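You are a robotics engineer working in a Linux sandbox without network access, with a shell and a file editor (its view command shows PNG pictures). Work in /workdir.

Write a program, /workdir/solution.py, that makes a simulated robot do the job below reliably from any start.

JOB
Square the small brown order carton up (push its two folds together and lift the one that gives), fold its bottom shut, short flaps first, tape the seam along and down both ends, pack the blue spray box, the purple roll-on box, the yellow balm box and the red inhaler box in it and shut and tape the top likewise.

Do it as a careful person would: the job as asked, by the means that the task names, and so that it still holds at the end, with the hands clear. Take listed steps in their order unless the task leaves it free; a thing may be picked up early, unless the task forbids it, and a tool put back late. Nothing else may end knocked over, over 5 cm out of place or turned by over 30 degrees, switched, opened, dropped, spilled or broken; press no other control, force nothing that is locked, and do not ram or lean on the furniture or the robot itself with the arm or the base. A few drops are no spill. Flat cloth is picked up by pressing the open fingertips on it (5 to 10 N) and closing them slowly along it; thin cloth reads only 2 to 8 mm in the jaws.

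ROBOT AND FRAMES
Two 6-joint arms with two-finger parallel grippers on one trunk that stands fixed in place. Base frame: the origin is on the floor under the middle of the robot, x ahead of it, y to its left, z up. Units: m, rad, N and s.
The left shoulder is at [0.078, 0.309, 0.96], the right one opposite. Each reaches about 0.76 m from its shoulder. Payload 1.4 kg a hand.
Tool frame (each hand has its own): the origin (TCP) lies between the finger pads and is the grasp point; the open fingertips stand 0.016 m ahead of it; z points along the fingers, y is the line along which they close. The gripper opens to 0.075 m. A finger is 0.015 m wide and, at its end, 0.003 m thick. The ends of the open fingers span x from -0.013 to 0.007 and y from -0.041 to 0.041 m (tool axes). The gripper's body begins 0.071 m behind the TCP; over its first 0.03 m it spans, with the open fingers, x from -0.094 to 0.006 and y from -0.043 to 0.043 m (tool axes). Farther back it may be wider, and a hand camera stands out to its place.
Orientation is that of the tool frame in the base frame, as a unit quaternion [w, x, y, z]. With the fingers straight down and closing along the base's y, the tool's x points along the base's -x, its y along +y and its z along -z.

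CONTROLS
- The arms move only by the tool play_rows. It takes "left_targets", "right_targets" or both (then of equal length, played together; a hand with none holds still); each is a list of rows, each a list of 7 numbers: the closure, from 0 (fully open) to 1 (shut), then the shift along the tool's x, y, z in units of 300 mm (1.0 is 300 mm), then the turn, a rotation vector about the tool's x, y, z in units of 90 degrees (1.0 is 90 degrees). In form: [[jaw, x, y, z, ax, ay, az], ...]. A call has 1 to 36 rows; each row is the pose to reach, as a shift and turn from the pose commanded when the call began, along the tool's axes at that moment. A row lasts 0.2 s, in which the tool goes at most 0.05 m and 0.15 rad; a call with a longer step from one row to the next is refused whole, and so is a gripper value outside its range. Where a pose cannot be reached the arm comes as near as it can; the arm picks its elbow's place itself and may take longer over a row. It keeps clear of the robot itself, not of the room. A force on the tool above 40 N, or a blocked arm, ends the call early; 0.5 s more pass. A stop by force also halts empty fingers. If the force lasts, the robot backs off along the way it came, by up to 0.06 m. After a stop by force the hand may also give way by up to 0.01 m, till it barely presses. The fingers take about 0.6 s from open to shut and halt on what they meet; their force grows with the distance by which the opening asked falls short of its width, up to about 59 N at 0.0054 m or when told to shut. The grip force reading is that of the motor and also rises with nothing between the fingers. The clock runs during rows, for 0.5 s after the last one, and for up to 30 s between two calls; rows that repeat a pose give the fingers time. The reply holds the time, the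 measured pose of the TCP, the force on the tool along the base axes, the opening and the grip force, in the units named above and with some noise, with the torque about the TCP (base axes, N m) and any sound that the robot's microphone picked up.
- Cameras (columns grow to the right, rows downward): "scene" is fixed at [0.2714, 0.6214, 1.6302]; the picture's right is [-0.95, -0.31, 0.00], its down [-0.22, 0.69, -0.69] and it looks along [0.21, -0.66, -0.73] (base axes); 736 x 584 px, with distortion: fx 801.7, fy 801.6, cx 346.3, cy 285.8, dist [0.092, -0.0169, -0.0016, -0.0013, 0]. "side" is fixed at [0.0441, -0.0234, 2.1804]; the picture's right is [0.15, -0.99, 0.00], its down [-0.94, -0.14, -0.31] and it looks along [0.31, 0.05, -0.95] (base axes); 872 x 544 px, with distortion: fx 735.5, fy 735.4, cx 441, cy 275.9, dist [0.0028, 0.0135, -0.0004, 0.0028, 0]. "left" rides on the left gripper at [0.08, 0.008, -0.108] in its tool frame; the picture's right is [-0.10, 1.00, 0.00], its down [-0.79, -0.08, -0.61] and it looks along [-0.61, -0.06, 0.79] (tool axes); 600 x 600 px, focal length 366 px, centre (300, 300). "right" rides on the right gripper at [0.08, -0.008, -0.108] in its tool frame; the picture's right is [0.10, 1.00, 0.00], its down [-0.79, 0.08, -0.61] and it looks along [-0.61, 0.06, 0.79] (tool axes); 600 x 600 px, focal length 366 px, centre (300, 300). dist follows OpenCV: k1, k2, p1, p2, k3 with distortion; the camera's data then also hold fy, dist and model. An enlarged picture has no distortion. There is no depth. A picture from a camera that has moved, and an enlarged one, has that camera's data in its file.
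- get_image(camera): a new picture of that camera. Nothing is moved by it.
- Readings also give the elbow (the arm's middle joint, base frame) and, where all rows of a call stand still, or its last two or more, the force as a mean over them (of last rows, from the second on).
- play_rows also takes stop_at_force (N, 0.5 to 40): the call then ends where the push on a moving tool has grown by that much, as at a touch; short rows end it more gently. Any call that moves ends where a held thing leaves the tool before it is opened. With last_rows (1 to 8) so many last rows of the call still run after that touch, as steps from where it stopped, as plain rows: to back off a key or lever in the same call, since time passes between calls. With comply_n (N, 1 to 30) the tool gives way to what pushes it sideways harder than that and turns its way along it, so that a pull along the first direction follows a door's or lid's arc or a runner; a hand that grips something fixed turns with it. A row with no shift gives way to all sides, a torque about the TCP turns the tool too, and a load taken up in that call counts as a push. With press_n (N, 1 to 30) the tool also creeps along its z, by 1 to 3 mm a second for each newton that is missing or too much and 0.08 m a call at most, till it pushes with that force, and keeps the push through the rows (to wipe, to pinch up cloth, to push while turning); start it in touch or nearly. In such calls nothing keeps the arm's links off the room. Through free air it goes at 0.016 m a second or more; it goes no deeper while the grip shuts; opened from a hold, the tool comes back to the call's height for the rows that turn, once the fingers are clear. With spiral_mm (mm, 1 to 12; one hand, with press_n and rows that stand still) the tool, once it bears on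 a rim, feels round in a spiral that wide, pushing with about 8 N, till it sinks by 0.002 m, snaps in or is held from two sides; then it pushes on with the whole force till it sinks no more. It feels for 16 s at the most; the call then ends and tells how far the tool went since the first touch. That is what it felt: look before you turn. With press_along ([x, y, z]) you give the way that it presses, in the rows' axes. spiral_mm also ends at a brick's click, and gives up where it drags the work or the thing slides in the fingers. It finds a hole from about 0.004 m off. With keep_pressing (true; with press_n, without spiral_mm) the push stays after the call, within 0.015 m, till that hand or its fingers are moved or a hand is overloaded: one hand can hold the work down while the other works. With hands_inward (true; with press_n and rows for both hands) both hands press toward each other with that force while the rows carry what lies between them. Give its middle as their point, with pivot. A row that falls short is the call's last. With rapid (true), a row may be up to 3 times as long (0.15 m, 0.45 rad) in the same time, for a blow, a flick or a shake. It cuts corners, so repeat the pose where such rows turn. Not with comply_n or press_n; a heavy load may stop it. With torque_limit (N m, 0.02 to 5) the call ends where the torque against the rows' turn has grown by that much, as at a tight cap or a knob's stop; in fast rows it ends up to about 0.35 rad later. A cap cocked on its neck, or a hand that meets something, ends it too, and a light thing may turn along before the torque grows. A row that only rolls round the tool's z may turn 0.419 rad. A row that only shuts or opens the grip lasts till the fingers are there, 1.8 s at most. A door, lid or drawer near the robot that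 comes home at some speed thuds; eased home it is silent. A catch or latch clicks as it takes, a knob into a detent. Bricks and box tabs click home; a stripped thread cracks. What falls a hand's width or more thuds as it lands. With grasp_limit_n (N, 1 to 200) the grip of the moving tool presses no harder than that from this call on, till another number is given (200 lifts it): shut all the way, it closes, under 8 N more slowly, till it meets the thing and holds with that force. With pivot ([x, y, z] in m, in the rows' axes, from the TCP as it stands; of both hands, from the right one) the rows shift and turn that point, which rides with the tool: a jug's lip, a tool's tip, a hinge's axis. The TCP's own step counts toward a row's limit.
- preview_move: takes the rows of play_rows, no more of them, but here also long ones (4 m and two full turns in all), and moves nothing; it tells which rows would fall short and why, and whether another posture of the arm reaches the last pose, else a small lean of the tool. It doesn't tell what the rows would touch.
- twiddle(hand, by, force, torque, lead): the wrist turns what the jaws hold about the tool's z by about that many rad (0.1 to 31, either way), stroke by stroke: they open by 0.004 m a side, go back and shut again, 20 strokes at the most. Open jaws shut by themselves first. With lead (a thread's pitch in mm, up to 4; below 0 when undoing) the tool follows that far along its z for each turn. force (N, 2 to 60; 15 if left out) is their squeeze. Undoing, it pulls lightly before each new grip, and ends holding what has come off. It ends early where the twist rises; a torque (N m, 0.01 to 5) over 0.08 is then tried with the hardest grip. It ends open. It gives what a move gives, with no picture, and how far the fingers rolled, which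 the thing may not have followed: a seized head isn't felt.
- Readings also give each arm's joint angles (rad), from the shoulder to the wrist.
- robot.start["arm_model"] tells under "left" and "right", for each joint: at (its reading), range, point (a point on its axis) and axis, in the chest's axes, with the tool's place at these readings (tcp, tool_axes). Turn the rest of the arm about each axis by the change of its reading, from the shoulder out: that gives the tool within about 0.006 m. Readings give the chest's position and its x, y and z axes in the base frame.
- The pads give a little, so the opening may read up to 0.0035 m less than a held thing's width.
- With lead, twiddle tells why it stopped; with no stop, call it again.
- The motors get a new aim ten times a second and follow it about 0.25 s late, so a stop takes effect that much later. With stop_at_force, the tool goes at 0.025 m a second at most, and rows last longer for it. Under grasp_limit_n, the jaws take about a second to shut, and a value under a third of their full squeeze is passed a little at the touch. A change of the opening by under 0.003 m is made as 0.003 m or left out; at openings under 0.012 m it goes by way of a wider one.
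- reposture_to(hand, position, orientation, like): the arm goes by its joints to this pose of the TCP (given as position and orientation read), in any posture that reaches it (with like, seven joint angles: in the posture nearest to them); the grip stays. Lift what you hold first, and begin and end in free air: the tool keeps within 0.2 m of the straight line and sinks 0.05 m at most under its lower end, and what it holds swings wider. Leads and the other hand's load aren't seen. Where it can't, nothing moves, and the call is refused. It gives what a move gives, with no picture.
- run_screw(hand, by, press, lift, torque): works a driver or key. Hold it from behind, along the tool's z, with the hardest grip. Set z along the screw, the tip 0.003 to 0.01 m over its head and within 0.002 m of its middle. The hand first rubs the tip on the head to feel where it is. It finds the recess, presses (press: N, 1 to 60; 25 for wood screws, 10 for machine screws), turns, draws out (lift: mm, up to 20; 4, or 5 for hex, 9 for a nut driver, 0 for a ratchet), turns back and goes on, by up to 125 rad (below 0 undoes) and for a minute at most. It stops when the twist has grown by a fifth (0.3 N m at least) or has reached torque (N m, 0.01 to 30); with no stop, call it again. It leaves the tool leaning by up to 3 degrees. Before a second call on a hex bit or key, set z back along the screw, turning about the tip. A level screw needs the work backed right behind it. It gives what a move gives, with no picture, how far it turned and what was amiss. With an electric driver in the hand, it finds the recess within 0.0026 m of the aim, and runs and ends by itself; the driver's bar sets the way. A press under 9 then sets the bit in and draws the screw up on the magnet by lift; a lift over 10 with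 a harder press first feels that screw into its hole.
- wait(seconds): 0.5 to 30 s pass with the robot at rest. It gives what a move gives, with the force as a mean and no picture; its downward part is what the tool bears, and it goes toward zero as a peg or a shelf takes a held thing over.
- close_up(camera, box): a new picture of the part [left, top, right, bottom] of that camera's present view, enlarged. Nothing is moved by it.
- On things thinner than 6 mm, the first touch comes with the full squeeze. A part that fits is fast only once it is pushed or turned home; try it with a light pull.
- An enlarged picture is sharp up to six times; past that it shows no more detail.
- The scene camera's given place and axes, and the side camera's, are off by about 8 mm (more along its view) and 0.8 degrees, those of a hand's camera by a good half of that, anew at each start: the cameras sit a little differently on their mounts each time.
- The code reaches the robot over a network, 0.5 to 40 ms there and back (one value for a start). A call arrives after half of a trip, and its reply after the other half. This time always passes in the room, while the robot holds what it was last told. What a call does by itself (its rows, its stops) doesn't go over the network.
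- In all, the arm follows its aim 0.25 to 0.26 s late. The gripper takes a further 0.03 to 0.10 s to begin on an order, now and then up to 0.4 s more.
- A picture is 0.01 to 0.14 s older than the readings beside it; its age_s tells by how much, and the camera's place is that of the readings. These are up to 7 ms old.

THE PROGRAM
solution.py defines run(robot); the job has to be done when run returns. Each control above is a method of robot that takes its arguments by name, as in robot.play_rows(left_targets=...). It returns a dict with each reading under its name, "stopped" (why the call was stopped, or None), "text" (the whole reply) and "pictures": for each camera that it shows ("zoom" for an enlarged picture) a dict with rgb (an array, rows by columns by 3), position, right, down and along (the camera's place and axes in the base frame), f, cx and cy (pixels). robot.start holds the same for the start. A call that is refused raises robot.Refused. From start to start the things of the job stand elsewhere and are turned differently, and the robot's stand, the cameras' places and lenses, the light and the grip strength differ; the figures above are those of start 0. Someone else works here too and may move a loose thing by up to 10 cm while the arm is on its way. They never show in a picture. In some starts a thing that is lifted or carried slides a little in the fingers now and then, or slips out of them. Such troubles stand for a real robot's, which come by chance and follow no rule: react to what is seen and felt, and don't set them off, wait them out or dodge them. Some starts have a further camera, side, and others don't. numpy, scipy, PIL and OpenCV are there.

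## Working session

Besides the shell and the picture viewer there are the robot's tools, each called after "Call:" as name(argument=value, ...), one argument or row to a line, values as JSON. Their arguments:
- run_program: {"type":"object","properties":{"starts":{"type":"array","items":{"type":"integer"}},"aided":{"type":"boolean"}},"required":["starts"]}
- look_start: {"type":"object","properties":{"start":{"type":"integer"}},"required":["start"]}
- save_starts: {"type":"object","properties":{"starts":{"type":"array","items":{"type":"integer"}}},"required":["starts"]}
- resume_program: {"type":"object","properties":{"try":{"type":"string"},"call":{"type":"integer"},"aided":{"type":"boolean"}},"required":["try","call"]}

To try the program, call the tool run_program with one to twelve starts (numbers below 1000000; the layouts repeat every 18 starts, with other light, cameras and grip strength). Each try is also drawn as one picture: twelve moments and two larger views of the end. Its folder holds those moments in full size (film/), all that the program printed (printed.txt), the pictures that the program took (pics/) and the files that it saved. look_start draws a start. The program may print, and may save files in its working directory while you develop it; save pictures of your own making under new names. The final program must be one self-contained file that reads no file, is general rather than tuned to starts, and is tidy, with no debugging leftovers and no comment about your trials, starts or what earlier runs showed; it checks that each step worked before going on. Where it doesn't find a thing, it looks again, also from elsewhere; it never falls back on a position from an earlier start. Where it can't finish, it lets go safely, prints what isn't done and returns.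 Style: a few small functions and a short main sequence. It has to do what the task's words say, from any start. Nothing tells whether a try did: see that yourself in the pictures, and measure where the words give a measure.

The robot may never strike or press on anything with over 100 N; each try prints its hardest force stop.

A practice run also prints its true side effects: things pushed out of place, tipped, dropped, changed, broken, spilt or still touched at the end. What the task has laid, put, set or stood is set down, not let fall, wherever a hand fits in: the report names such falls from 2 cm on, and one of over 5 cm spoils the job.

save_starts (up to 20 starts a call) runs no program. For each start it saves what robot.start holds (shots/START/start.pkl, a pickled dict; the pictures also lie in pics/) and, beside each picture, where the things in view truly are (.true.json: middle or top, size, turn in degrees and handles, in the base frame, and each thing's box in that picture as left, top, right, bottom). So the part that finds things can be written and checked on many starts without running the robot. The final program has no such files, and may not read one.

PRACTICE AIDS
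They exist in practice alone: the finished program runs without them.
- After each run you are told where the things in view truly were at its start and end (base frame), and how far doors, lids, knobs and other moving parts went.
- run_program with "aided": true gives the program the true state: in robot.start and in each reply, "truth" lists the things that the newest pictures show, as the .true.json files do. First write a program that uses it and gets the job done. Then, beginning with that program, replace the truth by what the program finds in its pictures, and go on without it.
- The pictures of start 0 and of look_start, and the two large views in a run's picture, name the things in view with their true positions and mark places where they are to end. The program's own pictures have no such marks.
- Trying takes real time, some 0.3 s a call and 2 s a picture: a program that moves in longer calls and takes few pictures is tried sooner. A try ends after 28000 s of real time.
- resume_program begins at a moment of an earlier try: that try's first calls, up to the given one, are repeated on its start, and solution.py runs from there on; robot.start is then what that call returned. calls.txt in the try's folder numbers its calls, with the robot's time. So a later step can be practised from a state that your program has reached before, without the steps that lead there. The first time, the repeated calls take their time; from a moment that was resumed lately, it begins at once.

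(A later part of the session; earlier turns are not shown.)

Call:
run_program(
  starts=[3006,3009,3012,3015,3018,3021],
)

```text
start 3006: the program ran to its end; ended at 1532 s after 984 calls; force stops 0; side effects: none; picture: runs/163_start3006/film.png
truly, at the start (base frame, m): small brown order carton middle [0.51, -0.21, 0.742], turned -100.0 degrees; blue spray box middle [0.511, 0.222, 0.781], turned 3.0 degrees; small brown order carton inside top [0.464, -0.201, 0.818], turned -100.0 degrees; purple roll-on box middle [0.575, 0.15, 0.781], turned -5.0 degrees; yellow balm box middle [0.496, 0.081, 0.781], turned 6.0 degrees; red inhaler box middle [0.504, -0.012, 0.757], turned 0.0 degrees; small brown order carton left bottom flap middle [0.429, -0.169, 0.748], turned to 0.0 degrees (shut 90.0, open 0.0); small brown order carton front bottom flap middle [0.42, -0.193, 0.742], turned to 0.0 degrees (shut 90.0, open 0.0); small brown order carton back bottom flap middle [0.394, -0.341, 0.751], turned to 0.0 degrees (shut 90.0, open 0.0); small brown order carton left wall middle [0.515, -0.185, 0.748], turned to 2.0 degrees (shut 90.0, open 0.0); small brown order carton back wall middle [0.483, -0.357, 0.751], turned to 178.0 degrees (shut 90.0, open 0.0); small brown order carton left top flap middle [0.601, -0.2, 0.748], turned to 0.0 degrees (shut 90.0, open 0.0); small brown order carton front top flap middle [0.6, -0.226, 0.742], turned to 0.0 degrees (shut 90.0, open 0.0); small brown order carton back top flap middle [0.573, -0.373, 0.751], turned to 0.0 degrees (shut 90.0, open 0.0)
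truly, at the end (base frame, m): 
truly, parts that move: small brown order carton left bottom flap turns from 90 (shut) to 0 (open) degrees: 0 at the start, 0 to 0 on the way, 0 at the end; small brown order carton front bottom flap turns from 90 (shut) to 0 (open) degrees: 0 at the start, 0 to 0.1 on the way, 0.1 at the end; small brown order carton back bottom flap turns from 90 (shut) to 0 (open) degrees: 0 at the start, 0 to 0 on the way, 0 at the end; small brown order carton left wall turns from 90 (shut) to 0 (open) degrees: 2 at the start, 2 to 2 on the way, 2 at the end; small brown order carton back wall turns from 90 (shut) to 0 (open) degrees: 178 at the start, 178 to 178 on the way, 178 at the end; small brown order carton left top flap turns from 90 (shut) to 0 (open) degrees: 0 at the start, 0 to 0 on the way, 0 at the end; small brown order carton front top flap turns from 90 (shut) to 0 (open) degrees: 0 at the start, 0 to 0.1 on the way, 0.1 at the end; small brown order carton back top flap turns from 90 (shut) to 0 (open) degrees: 0 at the start, 0 to 0 on the way, 0 at the end
Trouble: there is no way to bring the red box near
Trouble: there is no way to bring the red box near
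Trouble: there is no way to bring the red box near
Trouble: there is no way to bring the red box near
Trouble: there is no way to bring the red box near
Trouble: there is no way to bring the red box near
Trouble: there is no way to bring the red box near
The robot did not: pack the boxes; shut and tape its top; put the tape gun back

start 3009: the program ran to its end; ended at 1835 s after 1198 calls; force stops 0; side effects: none; picture: runs/163_start3009/film.png
truly, at the start (base frame, m): small brown order carton middle [0.395, -0.147, 0.742], turned -108.0 degrees; blue spray box middle [0.284, 0.301, 0.757], turned 43.0 degrees; small brown order carton inside top [0.35, -0.133, 0.818], turned -108.0 degrees; purple roll-on box middle [0.448, 0.285, 0.757], turned -118.0 degrees; yellow balm box middle [0.401, 0.142, 0.757], turned 2.0 degrees; red inhaler box middle [0.385, 0.06, 0.781], turned 4.0 degrees; small brown order carton left bottom flap middle [0.319, -0.097, 0.748], turned to 0.0 degrees (shut 90.0, open 0.0); small brown order carton front bottom flap middle [0.308, -0.12, 0.742], turned to 0.0 degrees (shut 90.0, open 0.0); small brown order carton left wall middle [0.403, -0.123, 0.748], turned to 2.0 degrees (shut 90.0, open 0.0); small brown order carton back bottom flap middle [0.262, -0.262, 0.751], turned to 0.0 degrees (shut 90.0, open 0.0); small brown order carton right bottom flap middle [0.259, -0.287, 0.744], turned to -0.0 degrees (shut 90.0, open 0.0); small brown order carton back wall middle [0.349, -0.29, 0.751], turned to 178.0 degrees (shut 90.0, open 0.0); small brown order carton left top flap middle [0.486, -0.15, 0.748], turned to 0.0 degrees (shut 90.0, open 0.0); small brown order carton right wall middle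 [0.342, -0.314, 0.744], turned to 2.0 degrees (shut 90.0, open 0.0); small brown order carton front top flap middle [0.482, -0.175, 0.742], turned to 0.0 degrees (shut 90.0, open 0.0); small brown order carton back top flap middle [0.436, -0.318, 0.751], turned to 0.0 degrees (shut 90.0, open 0.0)
truly, at the end (base frame, m): small brown order carton middle [0.475, -0.115, 0.795], turned -48.0 degrees; blue spray box middle [0.395, -0.141, 0.788], turned 41.0 degrees; small brown order carton inside top [0.418, -0.166, 0.748], turned -48.0 degrees; purple roll-on box middle [0.371, -0.109, 0.788], turned -138.0 degrees; yellow balm box middle [0.47, -0.22, 0.788], turned 43.0 degrees; red inhaler box middle [0.442, -0.191, 0.788], turned 43.0 degrees; red tape gun middle [0.446, -0.521, 0.769], turned 10.0 degrees
truly, parts that move: small brown order carton left bottom flap turns from 90 (shut) to 0 (open) degrees: 0 at the start, 0 to 89.7 on the way, 89.7 at the end; small brown order carton front bottom flap turns from 90 (shut) to 0 (open) degrees: 0 at the start, 0 to 90 on the way, 90 at the end; small brown order carton left wall turns from 90 (shut) to 0 (open) degrees: 2 at the start, 2 to 89.1 on the way, 89.1 at the end; small brown order carton back bottom flap turns from 90 (shut) to 0 (open) degrees: 0 at the start, 0 to 90 on the way, 90 at the end; small brown order carton right bottom flap turns from 90 (shut) to 0 (open) degrees: -0 at the start, -0 to 89.7 on the way, 89.7 at the end; small brown order carton back wall turns from 90 (shut) to 0 (open) degrees: 178 at the start, 90.9 to 178 on the way, 90.9 at the end; small brown order carton left top flap turns from 90 (shut) to 0 (open) degrees: 0 at the start, 0 to 100.2 on the way, 90 at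 the end; small brown order carton right wall turns from 90 (shut) to 0 (open) degrees: 2 at the start, 2 to 89.1 on the way, 89.1 at the end
Trouble: a move ended early: out of reach
The carton is packed and taped shut.

start 3012: the program ran to its end; ended at 1886 s after 1203 calls; force stops 0; side effects: none; picture: runs/163_start3012/film.png
truly, at the start (base frame, m): small brown order carton middle [0.465, -0.15, 0.742], turned -99.0 degrees; blue spray box middle [0.508, 0.297, 0.757], turned 71.0 degrees; small brown order carton inside top [0.418, -0.142, 0.818], turned -99.0 degrees; purple roll-on box middle [0.596, 0.138, 0.757], turned 95.0 degrees; yellow balm box middle [0.415, 0.117, 0.781], turned 2.0 degrees; red inhaler box middle [0.538, 0.025, 0.781], turned -164.0 degrees; small brown order carton left bottom flap middle [0.382, -0.111, 0.748], turned to 0.0 degrees (shut 90.0, open 0.0); small brown order carton front bottom flap middle [0.375, -0.136, 0.742], turned to 0.0 degrees (shut 90.0, open 0.0); small brown order carton left wall middle [0.469, -0.125, 0.748], turned to 2.0 degrees (shut 90.0, open 0.0); small brown order carton back bottom flap middle [0.351, -0.284, 0.751], turned to 0.0 degrees (shut 90.0, open 0.0); small brown order carton right bottom flap middle [0.351, -0.309, 0.744], turned to -0.0 degrees (shut 90.0, open 0.0); small brown order carton back wall middle [0.442, -0.298, 0.751], turned to 178.0 degrees (shut 90.0, open 0.0); small brown order carton left top flap middle [0.555, -0.138, 0.748], turned to 0.0 degrees (shut 90.0, open 0.0); small brown order carton front top flap middle [0.555, -0.164, 0.742], turned to 0.0 degrees (shut 90.0, open 0.0); small brown order carton right wall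 middle [0.438, -0.323, 0.744], turned to 2.0 degrees (shut 90.0, open 0.0); small brown order carton back top flap middle [0.532, -0.312, 0.751], turned to 0.0 degrees (shut 90.0, open 0.0)
truly, at the end (base frame, m): small brown order carton middle [0.489, -0.112, 0.795], turned -47.0 degrees; blue spray box middle [0.487, -0.22, 0.788], turned 44.0 degrees; small brown order carton inside top [0.433, -0.165, 0.748], turned -47.0 degrees; purple roll-on box middle [0.408, -0.14, 0.788], turned -137.0 degrees; yellow balm box middle [0.46, -0.189, 0.788], turned 44.0 degrees; red inhaler box middle [0.379, -0.108, 0.788], turned -136.0 degrees
truly, parts that move: small brown order carton left bottom flap turns from 90 (shut) to 0 (open) degrees: 0 at the start, 0 to 89.7 on the way, 89.7 at the end; small brown order carton front bottom flap turns from 90 (shut) to 0 (open) degrees: 0 at the start, 0 to 90 on the way, 90 at the end; small brown order carton left wall turns from 90 (shut) to 0 (open) degrees: 2 at the start, 2 to 89.1 on the way, 89.1 at the end; small brown order carton back bottom flap turns from 90 (shut) to 0 (open) degrees: 0 at the start, 0 to 90 on the way, 90 at the end; small brown order carton right bottom flap turns from 90 (shut) to 0 (open) degrees: -0 at the start, -0 to 89.7 on the way, 89.7 at the end; small brown order carton back wall turns from 90 (shut) to 0 (open) degrees: 178 at the start, 90.9 to 178 on the way, 90.9 at the end; small brown order carton left top flap turns from 90 (shut) to 0 (open) degrees: 0 at the start, -0.6 to 100.2 on the way, 90 at the end; small brown order carton front top flap turns from 90 (shut) to 0 (open) degrees: 0 at the start, -1.3 to 90.3 on the way, 90.3 at the end
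The carton is packed and taped shut.

start 3015: the program ran to its end; ended at 1689 s after 1072 calls; force stops 0; side effects: none; picture: runs/163_start3015/film.png
truly, at the start (base frame, m): small brown order carton middle [0.42, -0.3, 0.742], turned -81.0 degrees; blue spray box middle [0.293, 0.153, 0.757], turned 174.0 degrees; small brown order carton inside top [0.373, -0.307, 0.818], turned -81.0 degrees; purple roll-on box middle [0.425, 0.077, 0.757], turned 27.0 degrees; yellow balm box middle [0.375, -0.021, 0.781], turned 0.0 degrees; red inhaler box middle [0.44, -0.103, 0.757], turned 162.0 degrees; small brown order carton left bottom flap middle [0.33, -0.289, 0.748], turned to 0.0 degrees (shut 90.0, open 0.0); small brown order carton front bottom flap middle [0.33, -0.314, 0.742], turned to 0.0 degrees (shut 90.0, open 0.0); small brown order carton left wall middle [0.416, -0.275, 0.748], turned to 2.0 degrees (shut 90.0, open 0.0); small brown order carton back bottom flap middle [0.353, -0.462, 0.751], turned to 0.0 degrees (shut 90.0, open 0.0); small brown order carton left top flap middle [0.502, -0.261, 0.748], turned to 0.0 degrees (shut 90.0, open 0.0); small brown order carton right bottom flap middle [0.361, -0.486, 0.744], turned to -0.0 degrees (shut 90.0, open 0.0); brown gift tray middle [0.5, 0.35, 0.755], turned -90.0 degrees; small brown order carton back wall middle [0.444, -0.448, 0.751], turned to 178.0 degrees (shut 90.0, open 0.0); small brown order carton front top flap middle [0.51, -0.285, 0.742], turned to 0.0 degrees (shut 90.0, open 0.0); small brown order carton right wall middle [0.448, -0.473, 0.744], turned to 2.0 degrees (shut 90.0, open 0.0)
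truly, at the end (base frame, m): small brown order carton middle [0.45, -0.123, 0.795], turned -49.0 degrees; blue spray box middle [0.344, -0.115, 0.788], turned 40.0 degrees; purple roll-on box middle [0.37, -0.146, 0.788], turned 40.0 degrees; yellow balm box middle [0.418, -0.204, 0.788], turned 41.0 degrees; red inhaler box middle [0.445, -0.235, 0.788], turned 41.0 degrees; red tape gun middle [0.448, -0.673, 0.769], turned 9.0 degrees; small brown order carton back wall middle [0.335, -0.224, 0.795], turned to 90.4 degrees (shut 90.0, open 0.0); small brown order carton back top flap middle [0.363, -0.199, 0.848], turned to 90.0 degrees (shut 90.0, open 0.0)
truly, parts that move: small brown order carton left bottom flap turns from 90 (shut) to 0 (open) degrees: 0 at the start, 0 to 89.7 on the way, 89.7 at the end; small brown order carton front bottom flap turns from 90 (shut) to 0 (open) degrees: 0 at the start, 0 to 90 on the way, 90 at the end; small brown order carton left wall turns from 90 (shut) to 0 (open) degrees: 2 at the start, 2 to 89.6 on the way, 89.6 at the end; small brown order carton back bottom flap turns from 90 (shut) to 0 (open) degrees: 0 at the start, 0 to 90 on the way, 90 at the end; small brown order carton left top flap turns from 90 (shut) to 0 (open) degrees: 0 at the start, -0.2 to 100.2 on the way, 90 at the end; small brown order carton right bottom flap turns from 90 (shut) to 0 (open) degrees: -0 at the start, -0 to 89.7 on the way, 89.7 at the end; small brown order carton back wall turns from 90 (shut) to 0 (open) degrees: 178 at the start, 90.4 to 178 on the way, 90.4 at the end; small brown order carton front top flap turns from 90 (shut) to 0 (open) degrees: 0 at the start, -0.5 to 90.3 on the way, 90.3 at the end
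The carton is packed and taped shut.

start 3018: the program ran to its end; ended at 1884 s after 1214 calls; force stops 0; side effects: none; picture: runs/163_start3018/film.png
truly, at the start (base frame, m): small brown order carton middle [0.46, -0.215, 0.742], turned -90.0 degrees; blue spray box middle [0.418, 0.183, 0.757], turned 173.0 degrees; small brown order carton inside top [0.413, -0.215, 0.818], turned -90.0 degrees; purple roll-on box middle [0.429, 0.097, 0.781], turned 0.0 degrees; yellow balm box middle [0.393, -0.017, 0.757], turned 7.0 degrees; red inhaler box middle [0.441, -0.085, 0.781], turned 180.0 degrees; small brown order carton left bottom flap middle [0.373, -0.19, 0.748], turned to 0.0 degrees (shut 90.0, open 0.0); small brown order carton front bottom flap middle [0.369, -0.215, 0.742], turned to 0.0 degrees (shut 90.0, open 0.0); small brown order carton left wall middle [0.46, -0.19, 0.748], turned to 2.0 degrees (shut 90.0, open 0.0); small brown order carton back bottom flap middle [0.369, -0.365, 0.751], turned to 0.0 degrees (shut 90.0, open 0.0); small brown order carton back wall middle [0.46, -0.365, 0.751], turned to 178.0 degrees (shut 90.0, open 0.0); small brown order carton left top flap middle [0.547, -0.19, 0.748], turned to 0.0 degrees (shut 90.0, open 0.0); small brown order carton front top flap middle [0.551, -0.215, 0.742], turned to 0.0 degrees (shut 90.0, open 0.0); small brown order carton back top flap middle [0.551, -0.365, 0.751], turned to 0.0 degrees (shut 90.0, open 0.0); brown gift tray middle [0.55, 0.4, 0.755], turned -90.0 degrees
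truly, at the end (base frame, m): small brown order carton middle [0.471, -0.117, 0.795], turned -48.0 degrees; blue spray box middle [0.44, -0.194, 0.788], turned -138.0 degrees; small brown order carton inside top [0.413, -0.168, 0.748], turned -48.0 degrees; purple roll-on box middle [0.468, -0.227, 0.788], turned 43.0 degrees; yellow balm box middle [0.365, -0.112, 0.788], turned 41.0 degrees; red inhaler box middle [0.392, -0.143, 0.788], turned -139.0 degrees; red tape gun middle [0.5, -0.623, 0.769], turned 10.0 degrees
truly, parts that move: small brown order carton left bottom flap turns from 90 (shut) to 0 (open) degrees: 0 at the start, 0 to 89.7 on the way, 89.7 at the end; small brown order carton front bottom flap turns from 90 (shut) to 0 (open) degrees: 0 at the start, 0 to 90 on the way, 90 at the end; small brown order carton left wall turns from 90 (shut) to 0 (open) degrees: 2 at the start, 2 to 88.2 on the way, 88.2 at the end; small brown order carton back bottom flap turns from 90 (shut) to 0 (open) degrees: 0 at the start, 0 to 90 on the way, 90 at the end; small brown order carton back wall turns from 90 (shut) to 0 (open) degrees: 178 at the start, 91.8 to 178 on the way, 91.8 at the end; small brown order carton left top flap turns from 90 (shut) to 0 (open) degrees: 0 at the start, 0 to 100.2 on the way, 90 at the end; small brown order carton front top flap turns from 90 (shut) to 0 (open) degrees: 0 at the start, -0.8 to 90.3 on the way, 90.3 at the end; small brown order carton back top flap turns from 90 (shut) to 0 (open) degrees: 0 at the start, -14.8 to 90.3 on the way, 90.1 at the end
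The carton is packed and taped shut.

start 3021: the program ran to its end; ended at 2052 s after 1272 calls; force stops 0; side effects: none; picture: runs/163_start3021/film.png
truly, at the start (base frame, m): small brown order carton middle [0.499, -0.149, 0.742], turned -83.0 degrees; blue spray box middle [0.504, 0.266, 0.781], turned 4.0 degrees; small brown order carton inside top [0.452, -0.155, 0.818], turned -83.0 degrees; purple roll-on box middle [0.468, 0.199, 0.781], turned -11.0 degrees; yellow balm box middle [0.475, 0.129, 0.781], turned 0.0 degrees; red inhaler box middle [0.444, 0.056, 0.757], turned 171.0 degrees; small brown order carton left bottom flap middle [0.409, -0.135, 0.748], turned to 0.0 degrees (shut 90.0, open 0.0); small brown order carton front bottom flap middle [0.408, -0.161, 0.742], turned to 0.0 degrees (shut 90.0, open 0.0); small brown order carton left wall middle [0.496, -0.125, 0.748], turned to 2.0 degrees (shut 90.0, open 0.0); small brown order carton back bottom flap middle [0.427, -0.31, 0.751], turned to 0.0 degrees (shut 90.0, open 0.0); small brown order carton right bottom flap middle [0.434, -0.334, 0.744], turned to -0.0 degrees (shut 90.0, open 0.0); small brown order carton left top flap middle [0.582, -0.114, 0.748], turned to 0.0 degrees (shut 90.0, open 0.0); small brown order carton back wall middle [0.517, -0.298, 0.751], turned to 178.0 degrees (shut 90.0, open 0.0); small brown order carton front top flap middle [0.589, -0.138, 0.742], turned to 0.0 degrees (shut 90.0, open 0.0); small brown order carton right wall middle [0.52, -0.323, 0.744], turned to 2.0 degrees (shut 90.0, open 0.0); small brown order carton back top flap middle [0.608, -0.287, 0.751], turned to 0.0 degrees (shut 90.0, open 0.0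)
truly, at the end (base frame, m): small brown order carton middle [0.485, -0.107, 0.795], turned -46.0 degrees
truly, parts that move: small brown order carton left bottom flap turns from 90 (shut) to 0 (open) degrees: 0 at the start, 0 to 106.1 on the way, 89.7 at the end; small brown order carton front bottom flap turns from 90 (shut) to 0 (open) degrees: 0 at the start, 0 to 90.3 on the way, 90 at the end; small brown order carton left wall turns from 90 (shut) to 0 (open) degrees: 2 at the start, 2 to 135 on the way, 87.4 at the end; small brown order carton back bottom flap turns from 90 (shut) to 0 (open) degrees: 0 at the start, -2 to 90.3 on the way, 90 at the end; small brown order carton right bottom flap turns from 90 (shut) to 0 (open) degrees: -0 at the start, -0 to 95.2 on the way, 89.7 at the end; small brown order carton left top flap turns from 90 (shut) to 0 (open) degrees: 0 at the start, -1.3 to 100.2 on the way, 90 at the end; small brown order carton back wall turns from 90 (shut) to 0 (open) degrees: 178 at the start, 45 to 178 on the way, 92.6 at the end; small brown order carton front top flap turns from 90 (shut) to 0 (open) degrees: 0 at the start, -1.9 to 90.3 on the way, 90.3 at the end
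Trouble: the tape tore on the way
The carton is packed and taped shut.
```

View /workdir/runs/163_start3006/film.png

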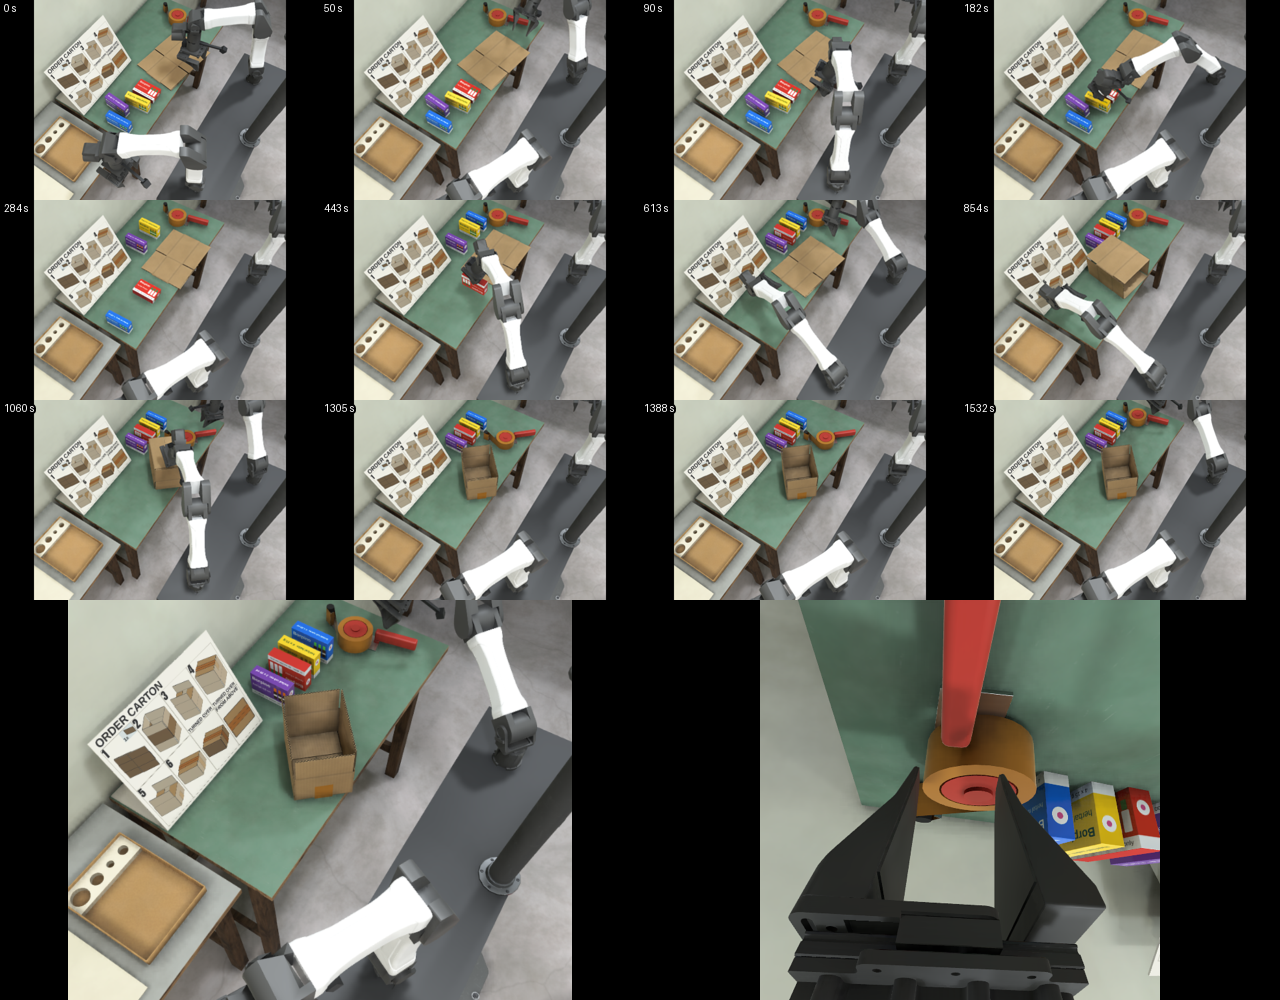

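```bash
cd /workdir; ls runs/163_start3006 runs/163_start3006/pics | head -30; ls runs/163_start3006/pics | wc -l; ls runs/163_start3006/pics | tail -30; cat src/p5*.py
```

```text
runs/163_start3006:
calls.txt
film
film.png
pics
printed.txt
solution.py

runs/163_start3006/pics:
000_left.json
000_left.png
000_right.json
000_right.png
000_scene.json
000_scene.png
000_side.json
000_side.png
004_scene.json
004_scene.png
005_side.json
005_side.png
006_zoom.json
006_zoom.png
007_zoom.json
007_zoom.png
010_left.json
010_left.png
012_left.json
012_left.png
015_left.json
570
971_side.json
971_side.png
972_zoom.json
972_zoom.png
973_zoom.json
973_zoom.png
974_zoom.json
974_zoom.png
975_zoom.json
975_zoom.png
976_zoom.json
976_zoom.png
977_zoom.json
977_zoom.png
978_zoom.json
978_zoom.png
979_zoom.json
979_zoom.png
980_zoom.json
980_zoom.png
981_zoom.json
981_zoom.png
993_left.json
993_left.png
996_right.json
996_right.png
998_scene.json
998_scene.png
999_side.json
999_side.png
# ---------------------------------------------------------------------------- sliding, clamping, carrying

TABLE_FRICTION = 0.27
TURN_RATE = {'carton': 200, 'box': 330}    # degrees that a flat thing follows for each metre that it slides


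def table_spot(bot, x, y, heading):
    return spot_of(bot.table @ pose([x, y, 0], turn(Z, heading)))


def in_table(bot, spot):
    return spot_of(inverse(bot.table) @ on_table(spot))


def near_spot(a, b, distance, angle):
    return np.linalg.norm(a[:2] - b[:2]) < distance and abs(wrap(a[2] - b[2], 180)) < angle


def footing(bot, spots, size, ignore):
    """For a rectangle at each spot, the gap to other things and how far its middle is on the table."""
    spots = np.asarray(spots)
    u, v = (np.linspace(-side / 2, side / 2, int(side / 0.02) + 2) for side in size[:2])
    rim = np.array([(a, b, 0.005, 1) for a in u for b in v if a in u[[0, -1]] or b in v[[0, len(v) // 2, -1]]])
    frames = hinge(2, np.radians(spots[..., 2]), spots * [1, 1, 0] + TABLE * Z)
    gap = gap_to_shape(rim @ frames.swapaxes(-1, -2) * [1, 1, 1, 0], others_than(bot, *ignore))
    middle = at(inverse(bot.table), frames[..., :3, 3])[..., :2] - [TABLE_TOP[0] / 2, 0]
    return gap, (TABLE_TOP / 2 - np.abs(middle)).min(-1)


def stroke(start, goal, via=None):
    """Spots along a way on the table, turning evenly with the distance."""
    corners = np.array([start[:2]] + ([] if via is None else [via]) + [goal[:2]])
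    along = np.r_[0, np.cumsum(np.linalg.norm(np.diff(corners, axis=0), axis=1) + 1e-6)]
    return np.c_[corners, start[2] + wrap(goal[2] - start[2], 180) * along / along[-1]], along[-1]


def can_slide(bot, name, size, spots):
    """Whether the way keeps off other things and on the table, or gets no worse than it begins."""
    fine = np.concatenate([np.linspace(a, b, 7) for a, b in zip(spots, spots[1:])])
    gap, inside = footing(bot, fine, size, (name,))
    return gap.min() > min(gap[0] - 0.002, 0.006) and inside.min() > min(inside[0] - 0.002, 0.045)


def free_ways(bot, name, size, goal):
    """Ways to slide a thing to goal, with a detour where it has to turn much; the best come first."""
    start = bot.places[name]
    needed = abs(wrap(goal[2] - start[2], 180)) / TURN_RATE['carton' if name == 'carton' else 'box']
    vias = [(start + goal)[:2] / 2 + r * way(a)[:2] for r in (0.03, 0.05, 0.07, 0.1) for a in range(0, 360, 30)]
    ways = sorted((stroke(start, goal, via) for via in [None] + vias), key=lambda w: max(w[1], 3 * needed - 2 * w[1]))
    return (spots for spots, _ in ways[:40 if name == 'carton' else 12] if can_slide(bot, name, size, spots))


def slide_grip(arm, name, size, spots):
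    """The best way to press open fingertips on a flat thing all along spots, in its top's frame."""
    if name == 'carton':
        points, swings = [np.array([x, y, 0]) for x in (0, -0.07, 0.07) for y in (0, -0.04)], range(0, 360, 30)
    else:
        points, swings = [0 * X, 0.02 * X, -0.02 * X], [a + b for a in (0, 180) for b in (0, 20, -20, 40, -40, 55, -55)]
    choices = list(itertools.product(points, swings, (0, 12, -12, 24, -24, 36, -36, -48)))
    grips = np.array([tip_at(point, facing(swing, 90 - lean)) for point, swing, lean in choices])
    tops = np.array([on_table(spot, size[2]) for spot in spots])
    scores = arm.rate(tops @ grips[:, None], ignore=(name, 'table'), opening=0.07,
                      touch=joined([arm.bot.obstacles['table'], block_on_table(spots[0], size)]))
    best = (scores - [0.02 * np.linalg.norm(point) + 5e-5 * abs(lean) for point, _, lean in choices]).argmax()
    return grips[best] if scores[best] > 0.006 else None


def slide(arm, name, size, spots, grip, force=11):
    """Drags a flat thing through spots with the fingertips, which are above the first."""
    poses = [on_table(spot, size[2]) @ grip for spot in spots]
    arm.move(shifted(poses[0], 0.008 * Z))
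    arm.settle()
    arm.press(-force * Z, poses[0], step=0.004)
    for a, b, T in zip(spots, spots[1:], poses[1:]):
        arm.press(-force * Z + TABLE_FRICTION * force * unit(np.r_[(b - a)[:2], 1e-9]))
        arm.move(T, step=0.012, angle=4)
    arm.press(0 * Z)
    arm.move(arm.raised(poses[-1], 0.03), arm.raised(poses[-1], 0.09))
    del arm.bot.obstacles[name]


def hover(arm, T, opening, height=0.09):
    """Brings a hand above T, and the other one out of its way."""
    if not arm.other.busy:
        rest(arm.other)
    arm.travel(arm.raised(T, height), opening)


def track_flat_carton(bot, *arms):
    spot = bot.places['carton']
    middle = np.r_[spot[:2], TABLE]
    views = [bot.look(arm) for arm in arms] + bot.look_fixed(middle, 0.3)
    fit = Fit(bot, lying_carton, spot, [0.02, 0.02, 8], views, ('brown',), 0.03, others_than(bot, 'carton'))
    if fit.quality < 0.55 or fit.support < 80 or (fit.doubt > [0.002, 0.002, 1]).any():
        views.append(look_at(bot.right, middle, distances=(0.3, 0.45), slopes=(50, 85)))
        fit.x = find_flat_carton(bot, views)
    put_flat_carton(bot, fit.x)


def slide_carton(bot, goal, distance, angle):
    """Brings the flat carton near a spot, stroke by stroke."""
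    arm = bot.right
    for _ in range(8):
        start = bot.places['carton']
        if near_spot(start, goal, distance, angle):
            return
        grips = ((spots, slide_grip(arm, 'carton', FLAT_CARTON, spots))
                 for spots in free_ways(bot, 'carton', FLAT_CARTON, goal))
        spots, grip = next((found for found in grips if found[1] is not None), (None, None))
        check(grip is not None, 'there is no way to slide the carton')
        hover(arm, on_table(start, FLAT_CARTON[2]) @ grip, 0.07, 0.15)
        track_flat_carton(bot, arm)
        if near_spot(bot.places['carton'], start, 0.01, 3):
            hover(arm, on_table(start, FLAT_CARTON[2]) @ grip, 0.07, 0.06)
            slide(arm, 'carton', FLAT_CARTON, spots, grip)
            put_flat_carton(bot, spots[-1])
            arm.move(arm.raised(arm.goal, 0.08))
            track_flat_carton(bot, arm)
    check(near_spot(bot.places['carton'], goal, 2 * distance, 2 * angle), 'the carton does not follow the hand')


def shift_carton_aside(bot):
    """Makes room in the middle of the table by sliding the carton toward the tape gun."""
    spots = np.array([table_spot(bot, 0.105, y, -90) for y in np.arange(-0.25, 0.1, 0.005)])
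    gap, _ = footing(bot, spots, FLAT_CARTON, ('carton',) + BOXES)
    slide_carton(bot, spots[(gap > 0.02).argmax()], 0.015, 5)


class Clamp:
    """A finger pad of each hand on the two ends of a thing's x axis, which rolls between them.

    Only the pads grip, so the jaws are open, and the other finger reaches past the thing's edge.
    frames are the thing's poses along the way and rolls how far it has rolled at each. The
    hands' paths have two more poses at either end: gap outside the thing, and drawn back.
    """

    def __init__(self, bot, name, shape, contact, frames, rolls, gap, opening):
        self.bot, self.frames, self.opening = bot, np.pad(frames, ((2, 2), (0, 0), (0, 0)), 'edge'), opening
        self.paths, self.pads, self.score = {}, {}, 1
        toward_left = 1 if frames[0][1, 0] > 0 else -1
        for arm in bot.arms:
            tools, pads, costs = clamp_tools(-arm.side * toward_left, tuple(contact), tuple(rolls), gap, opening)
            idle = np.c_[pads * [1, -1, 1], np.ones(len(pads))]
            clear = gap_to_shape(np.einsum('nkij,nj->nki', tools, idle) * [1, 1, 1, 0], shape) > 0.007
            options, pads, costs = self.frames @ tools[clear], pads[clear], costs[clear]
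            scores = arm.rate(options, ignore=(name,), opening=opening, touch=moved(shape, self.frames[:, None, None]))
            best = (np.minimum(scores, 0.012) - costs - (scores < 0.003)).argmax()
            self.paths[arm], self.pads[arm] = options[best], pads[best]
            self.score = min(self.score, scores[best] if scores[best] >= 0.003 else -1)
            if self.score < 0:
                return
        apart = gap_between_arms(*(arm.balls(arm.solve(path)[0], opening) for arm, path in self.paths.items()))
        self.score = min(self.score, apart.min() + 0.004)

    def hover(self):
        for arm, path in self.paths.items():
            arm.travel(path[0], self.opening)

    def squeeze(self, index, force, lift=0, **how):
        """Pushes toward the other hand's pad, since the soft arms would else slip past each other."""
        left, right = (at(arm.place, pad) for arm, pad in self.pads.items())
        axis = self.frames[index][:3, :3] @ self.frames[index - 1][:3, :3].T @ unit(right - left)
        self.bot.move({arm: [path[index]] for arm, path in self.paths.items()}, **how,
                      pushes={arm: (lift / 2 * Z - force * arm.side * axis, pad) for arm, pad in self.pads.items()})

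    def play(self, force, weight):
        last = len(self.frames) - 3
        self.bot.move({arm: path[:2] for arm, path in self.paths.items()}, step=0.015)
        self.bot.settle(*self.paths)
        self.bot.move({arm: line(path[1], path[2], 6)[4:5] for arm, path in self.paths.items()}, step=0.004)
        for index in range(2, last + 1):
            self.squeeze(index, force, weight * (2 < index < last), step=0.008 if index > 2 else 0.003, angle=4)
        self.squeeze(last, 0, step=0.003)
        self.bot.move({arm: path[-2:] for arm, path in self.paths.items()}, step=0.015)


@functools.cache
def clamp_tools(sign, contact, rolls, gap, opening):
    """Ways to hold a pad against an end: the tool in the thing's frames, the touching point and a cost."""
    tools, pads, costs = [], [], []
    points = [(contact + outside * X) * [sign, 1, 1] for outside in (gap, *[0] * len(rolls), gap)]
    for lean, spin in itertools.product((28, 34), (-110, -90, -70, 70, 90, 110)):
        R = facing(90 + 90 * sign, 90 - lean, spin)
        pad = TIP + [0.006, -opening / 2, 0] * np.clip(-5 * sign * R[0], -1, 1)
        for follow, start in itertools.product((1, 0.6, 0.3, 0), range(-75, 46, 15)):
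            path = [tip_at(point, turn(X, start + (follow - 1) * roll) @ R, pad)
                    for point, roll in zip(points, (rolls[0], *rolls, rolls[-1]))]
            tools.append([backed(path[0], 0.065), *path, backed(path[-1], 0.05)])
            pads.append(pad)
            costs.append(0.004 * (1 - follow) * (2 if abs(spin) == 90 else 1) + 1e-4 * abs(lean - 34))
    return np.array(tools), np.array(pads), np.array(costs)


def stood_up(spots):
    """Where flat boxes come to stand when they are rolled to their right."""
    return spots + (BOX[1] + BOX[2]) / 2 * way(spots[..., 2] - 90)


def room_to_stand(bot, colour, spots):
    gap, inside = footing(bot, stood_up(spots), BOX, (colour,))
    return (gap > 0.016) & (inside > 0.04)


def tumbling(bot, colour, spot):
    """The better of the two ways to stand a flat box on a long side: the clamp and where it ends."""
    found, size, rolls = [], box_size(True), (0, 15, 35, 55, 75, 90)
    spots = np.array([spot, spot + [0, 0, 180]])
    for spot in spots[room_to_stand(bot, colour, spots)]:
        start = on_table(spot, size[2] / 2)
        frames = [shifted(turned(start, start[:3, 0], roll, at(start, -size / 2 * [0, 1, 1])), 0.003 * (0 < roll < 90) * Z)
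                  for roll in rolls]
        clamp = Clamp(bot, colour, blocks((np.eye(4), size)), (size[0] / 2, 0.024, 0), frames, rolls, 0.012, 0.064)
        found.append((clamp, stood_up(spot)))
    return max(found, key=lambda way_up: way_up[0].score, default=(None, None))


def can_tumble(bot, colour):
    """The details for tumble, if there is room for it where the box lies."""
    clamp, _ = tumbling(bot, colour, bot.places[colour])
    return clamp and clamp.score > 0.005 and (colour,)


def tumble(bot, colour):
    """Stands a flat box up, if a close look confirms that this can be done where it lies."""
    start = bot.places[colour]
    tumbling(bot, colour, start)[0].hover()
    track_box(bot, colour, *bot.arms)
    clamp, end = tumbling(bot, colour, bot.places[colour])
    if bot.flat[colour] and near_spot(bot.places[colour], start, 0.01, 6) and clamp and clamp.score > 0:
        clamp.hover()
        bot.clamped.add(colour)
        clamp.play(3.9, 1.5)
        put_box(bot, colour, end, False)
        track_box(bot, colour, *bot.arms)


def slide_box(bot, arm, colour, spots, grip):
    size = box_size(True)
    hover(arm, on_table(spots[0], size[2]) @ grip, 0.07)
    track_box(bot, colour, arm)
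    if bot.flat[colour] and near_spot(bot.places[colour], spots[0], 0.006, 5):
        hover(arm, on_table(spots[0], size[2]) @ grip, 0.07, 0.06)
        slide(arm, colour, size, spots, grip)
        bot.clamped.discard(colour)
        put_box(bot, colour, spots[-1], True)
        track_box(bot, colour, arm)


def slide_to_tumble(bot, colour):
    """A short slide to where a flat box can be stood up well, as the details for slide_box."""
    start, size = bot.places[colour], box_size(True)
    goals = np.array([table_spot(bot, x, y, 0)[:2].tolist() + [heading] for x in np.arange(0.05, 0.3, 0.02)
                      for y in np.arange(-0.1, 0.32, 0.02) for heading in range(30, 151, 15)])
    length = np.maximum(np.linalg.norm((goals - start)[:, :2], axis=1), np.abs(wrap(goals[:, 2] - start[2], 180)) / TURN_RATE['box'])
    goals = goals[np.argsort(0.4 * length + np.linalg.norm(goals[:, :2] - [0.38, -0.02], axis=1) + np.abs(goals[:, 2] - 90) / 500)]
    gap, _ = footing(bot, goals, size + [0.04, 0, 0], (colour,))
    goals = goals[(gap > 0.006) & np.any([room_to_stand(bot, colour, goals + [0, 0, flip]) for flip in (0, 180)], 0)]
    ways = (next(free_ways(bot, colour, size, goal), None) for goal in goals[:150])
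    for spots in itertools.islice((spots for spots in ways if spots is not None), 12):
        clamp, _ = tumbling(bot, colour, spots[-1])
        for arm in bot.arms if clamp and clamp.score > 0.009 and not near_spot(spots[-1], start, 0.012, 6) else ():
            grip = slide_grip(arm, colour, size, spots)
            if grip is not None:
                return arm, colour, spots, grip


def slide_apart(bot, colour):
    """A slide that takes a flat box farther from its neighbours, as the details for slide_box."""
    start, size = bot.places[colour], box_size(True)
    goals = np.array([start + length * way(heading) for length in (0.03, 0.06, 0.1) for heading in range(0, 360, 20)])
    gap, _ = footing(bot, np.r_[goals, [start]], size, (colour,))
    for k in np.argsort(-gap):
        spots = stroke(start, goals[k % len(goals)])[0]
        for arm in bot.arms if gap[k] > gap[-1] + 0.012 and can_slide(bot, colour, size, spots) else ():
            grip = slide_grip(arm, colour, size, spots)
            if grip is not None:
                return arm, colour, spots, grip


BOX_LOAD = np.array(list(itertools.product((-0.05, -0.017, 0.017, 0.05), [0], (0.018, 0.041, 0.064), [0.02]))), BOX[2] / 2 * Z, 1.2


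def box_grips(choices, depth):
    return np.array([tip_at([offset * np.cos(np.radians(flip)), 0, BOX[2] - depth], facing(flip, 90 - lean))
                     for flip, offset, lean in choices])


def carry_grip(arm, colour, *spots):
    """The best grip on a standing box that serves at all spots: its score, pose and opening."""
    choices = list(itertools.product((0, 180), (0, -0.02, 0.02, -0.035), (0, 10, -10, 20, 30, 40, 48)))
    grips, found = box_grips(choices, 0.03), []
    options = np.array([on_table(spot, lift) for spot in spots for lift in (0, 0.04)]) @ grips[:, None]
    costs = np.array([0.05 * abs(offset) + 4e-5 * abs(lean) for _, offset, lean in choices])
    for opening in (0.06, 0.048):
        scores = np.minimum(arm.rate(options, ignore=(colour,), opening=opening), 0.008)
        best = (scores - costs - (scores < 0.001)).argmax()
        found.append((scores[best], grips[best], opening))
    return max(found, key=lambda grip: grip[0] + grip[2] / 4)


def pick_box(bot, arm, colour, grip, opening, lift):
    """Grips and lifts a standing box; false if it is not where it was."""
    start = bot.places[colour]
    hover(arm, on_table(start) @ grip, opening)
    track_box(bot, colour, arm)
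    if bot.flat[colour] or not near_spot(bot.places[colour], start, 0.01, 6):
        return False
    bot.places[colour][2] = start[2] + wrap(bot.places[colour][2] - start[2], 180)
    T = on_table(bot.places[colour]) @ grip
    arm.travel(arm.raised(T, 0.045))
    arm.settle()
    arm.move(T, step=0.008)
    arm.settle(rounds=1)
    arm.set_jaws(0, grasp_limit_n=30)
    arm.opening = 0
    check(abs(arm.reading('opening') - 0.034) < 0.005, 'the %s box was not gripped' % colour)
    del bot.obstacles[colour]
    arm.held = colour
    arm.bear(grip, *BOX_LOAD)
    arm.move(arm.raised(T, 0.03), arm.raised(T, lift), step=0.015)
    return True


def gauge(arm, shape, colours, *arms, turns=(0,), least=0):
    """Looks how a thing, whose shape is given in its own frame, sits in the fingers; gives the true grip."""
    bot, T = arm.bot, arm.place

    def placed(x):
        return T @ nudged(np.eye(4), x) @ inverse(arm.grip)

    views = [bot.look(other) for other in (arm, *arms)] + bot.look_fixed(at(T, arm.weight[1]), 0.22)
    fits = [Fit(bot, lambda x: moved(shape, placed(x)), np.r_[0 * Y, np.radians(angle) * Y], [0.008, 0.002, 0.005, 0.02, 0.1, 0.02],
                views, colours, 0.015, others_than(bot)) for angle in turns]
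    fit = max(fits, key=lambda fit: fit.support * fit.quality)
    check(fit.support > 40 and fit.quality > least, 'what the %s hand holds is not clearly seen' % arm.name)
    return inverse(placed(fit.x)) @ T


def let_go(arm, opening):
    arm.weight, arm.cargo, arm.held = (0 * Z, TIP), arm.cargo[:0], None
    arm.move()
    arm.set_jaws(opening)


def touching_down(arm, goal):
    """The tool pose that stands the held box at goal; one that has turned in the fingers may come down on an edge."""
    T = on_table(goal) @ arm.grip
    if arm.solve(T)[1] > 0:
        return T
    T = arm.raised(T, 0)
    corners = at(T @ inverse(arm.grip), BOX * list(itertools.product((-0.5, 0.5), (-0.5, 0.5), (0, 1))))
    return shifted(T, (TABLE - corners[:, 2].min()) * Z)


def set_box_down(bot, arm, goal, opening):
    colour, T = arm.held, touching_down(arm, goal)
    arm.travel(arm.raised(T, 0.1))
    arm.move(arm.raised(T, 0.03), shifted(T, 0.01 * Z), step=0.015)
    arm.settle()
    arm.move(shifted(T, -0.002 * Z), step=0.003)
    let_go(arm, opening)
    put_box(bot, colour, goal, False)
    arm.move(arm.raised(T, 0.04), arm.raised(T, 0.09), step=0.015)
    track_box(bot, colour, arm)


def carry_box(bot, arm, colour, goal, grip, opening):
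    if pick_box(bot, arm, colour, grip, opening, 0.1):
        set_box_down(bot, arm, goal, opening)


def carry_to_any(bot, arm, colour, goals, then=None, margin=0.025):
    """The first goal to which the arm can carry a box, and from which then could take it."""
    start = bot.places[colour]
    if carry_grip(arm, colour, start)[0] < 0.001:
        return None
    gap, inside = footing(bot, goals, BOX, (colour,))
    elsewhere = [not near_spot(spot, start, 0.025, 15) for spot in goals]
    for spot in np.array(goals)[(gap > margin) & (inside > 0.05) & elsewhere][:40]:
        if then is None or carry_grip(then, colour, spot)[0] > 0.007:
            for goal in (spot, spot + [0, 0, 180]):
                score, grip, opening = carry_grip(arm, colour, start, goal)
                if score > 0.001:
                    return arm, colour, goal, grip, opening


def store_depth(bot):
    """How far in on the table the boxes wait to be packed."""
    return np.clip(at(inverse(bot.table), bot.right.shoulder)[0] + 0.58, 0.345, 0.415)


def stored(bot, colour):
    x, y, heading = in_table(bot, bot.places[colour])
    return not bot.flat[colour] and x > store_depth(bot) - 0.03 and y < 0.03 and abs(wrap(heading, 180)) < 20


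def remoteness(bot, spot):
    """How far a standing box is from where both hands reach it well; one that stands crosswise counts as farther."""
    return np.linalg.norm(spot[:2] - [0.37, -0.02]) + 0.2 * (abs(wrap(in_table(bot, spot)[2], 180)) > 40)


def next_box_move(bot, colours):
    """What to do next to get one of these boxes standing at the back of the table."""
    slots, anywhere = ([table_spot(bot, store_depth(bot) + x, y, 0) for x in (0, 0.025) for y in np.arange(-0.24, 0.01, pitch)]
                       for pitch in (0.071, 0.01))
    middle = [table_spot(bot, x, y, heading) for x in np.arange(0.08, 0.26, 0.03)
              for y in np.arange(-0.1, 0.4, 0.03) for heading in (0, 30, -30)]
    middle.sort(key=lambda spot: remoteness(bot, spot))
    colours = sorted(colours, key=lambda colour: bot.places[colour][1])
    standing, flat = [c for c in colours if not bot.flat[c]], [c for c in colours if bot.flat[c]]
    for colour in standing:
        yield carry_box, carry_to_any(bot, bot.right, colour, slots, bot.right, 0.028)
    for colour in standing:
        better = [spot for spot in middle if remoteness(bot, spot) < remoteness(bot, bot.places[colour]) - 0.035]
        for arm in bot.arms if better else ():
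            yield carry_box, carry_to_any(bot, arm, colour, better, bot.right)
    for colour in standing:
        yield carry_box, carry_to_any(bot, bot.right, colour, anywhere, margin=0.022)
    for colour in flat:
        yield tumble, colour not in bot.clamped and can_tumble(bot, colour)
    for colour in flat:
        yield slide_box, slide_to_tumble(bot, colour)
    for colour in flat:    # only now once more where it would not stand up
        yield tumble, colour in bot.clamped and can_tumble(bot, colour)
    for colour in flat[::-1]:
        yield slide_box, slide_apart(bot, colour)


def unpacked(bot):
    return [colour for colour in BOXES if colour not in bot.packed]


def store_boxes(bot):
    """Stands all boxes up at the back of the table, out of the carton's way."""
    for _ in range(30):
        colours = [colour for colour in unpacked(bot) if not stored(bot, colour)]
        if not colours:
            return
        action, details = next((move for move in next_box_move(bot, colours) if move[1]), (None, None))
        check(action, 'there is no way to move the boxes')
        action(bot, *details)
    raise Trouble('the boxes could not be stood aside')
```

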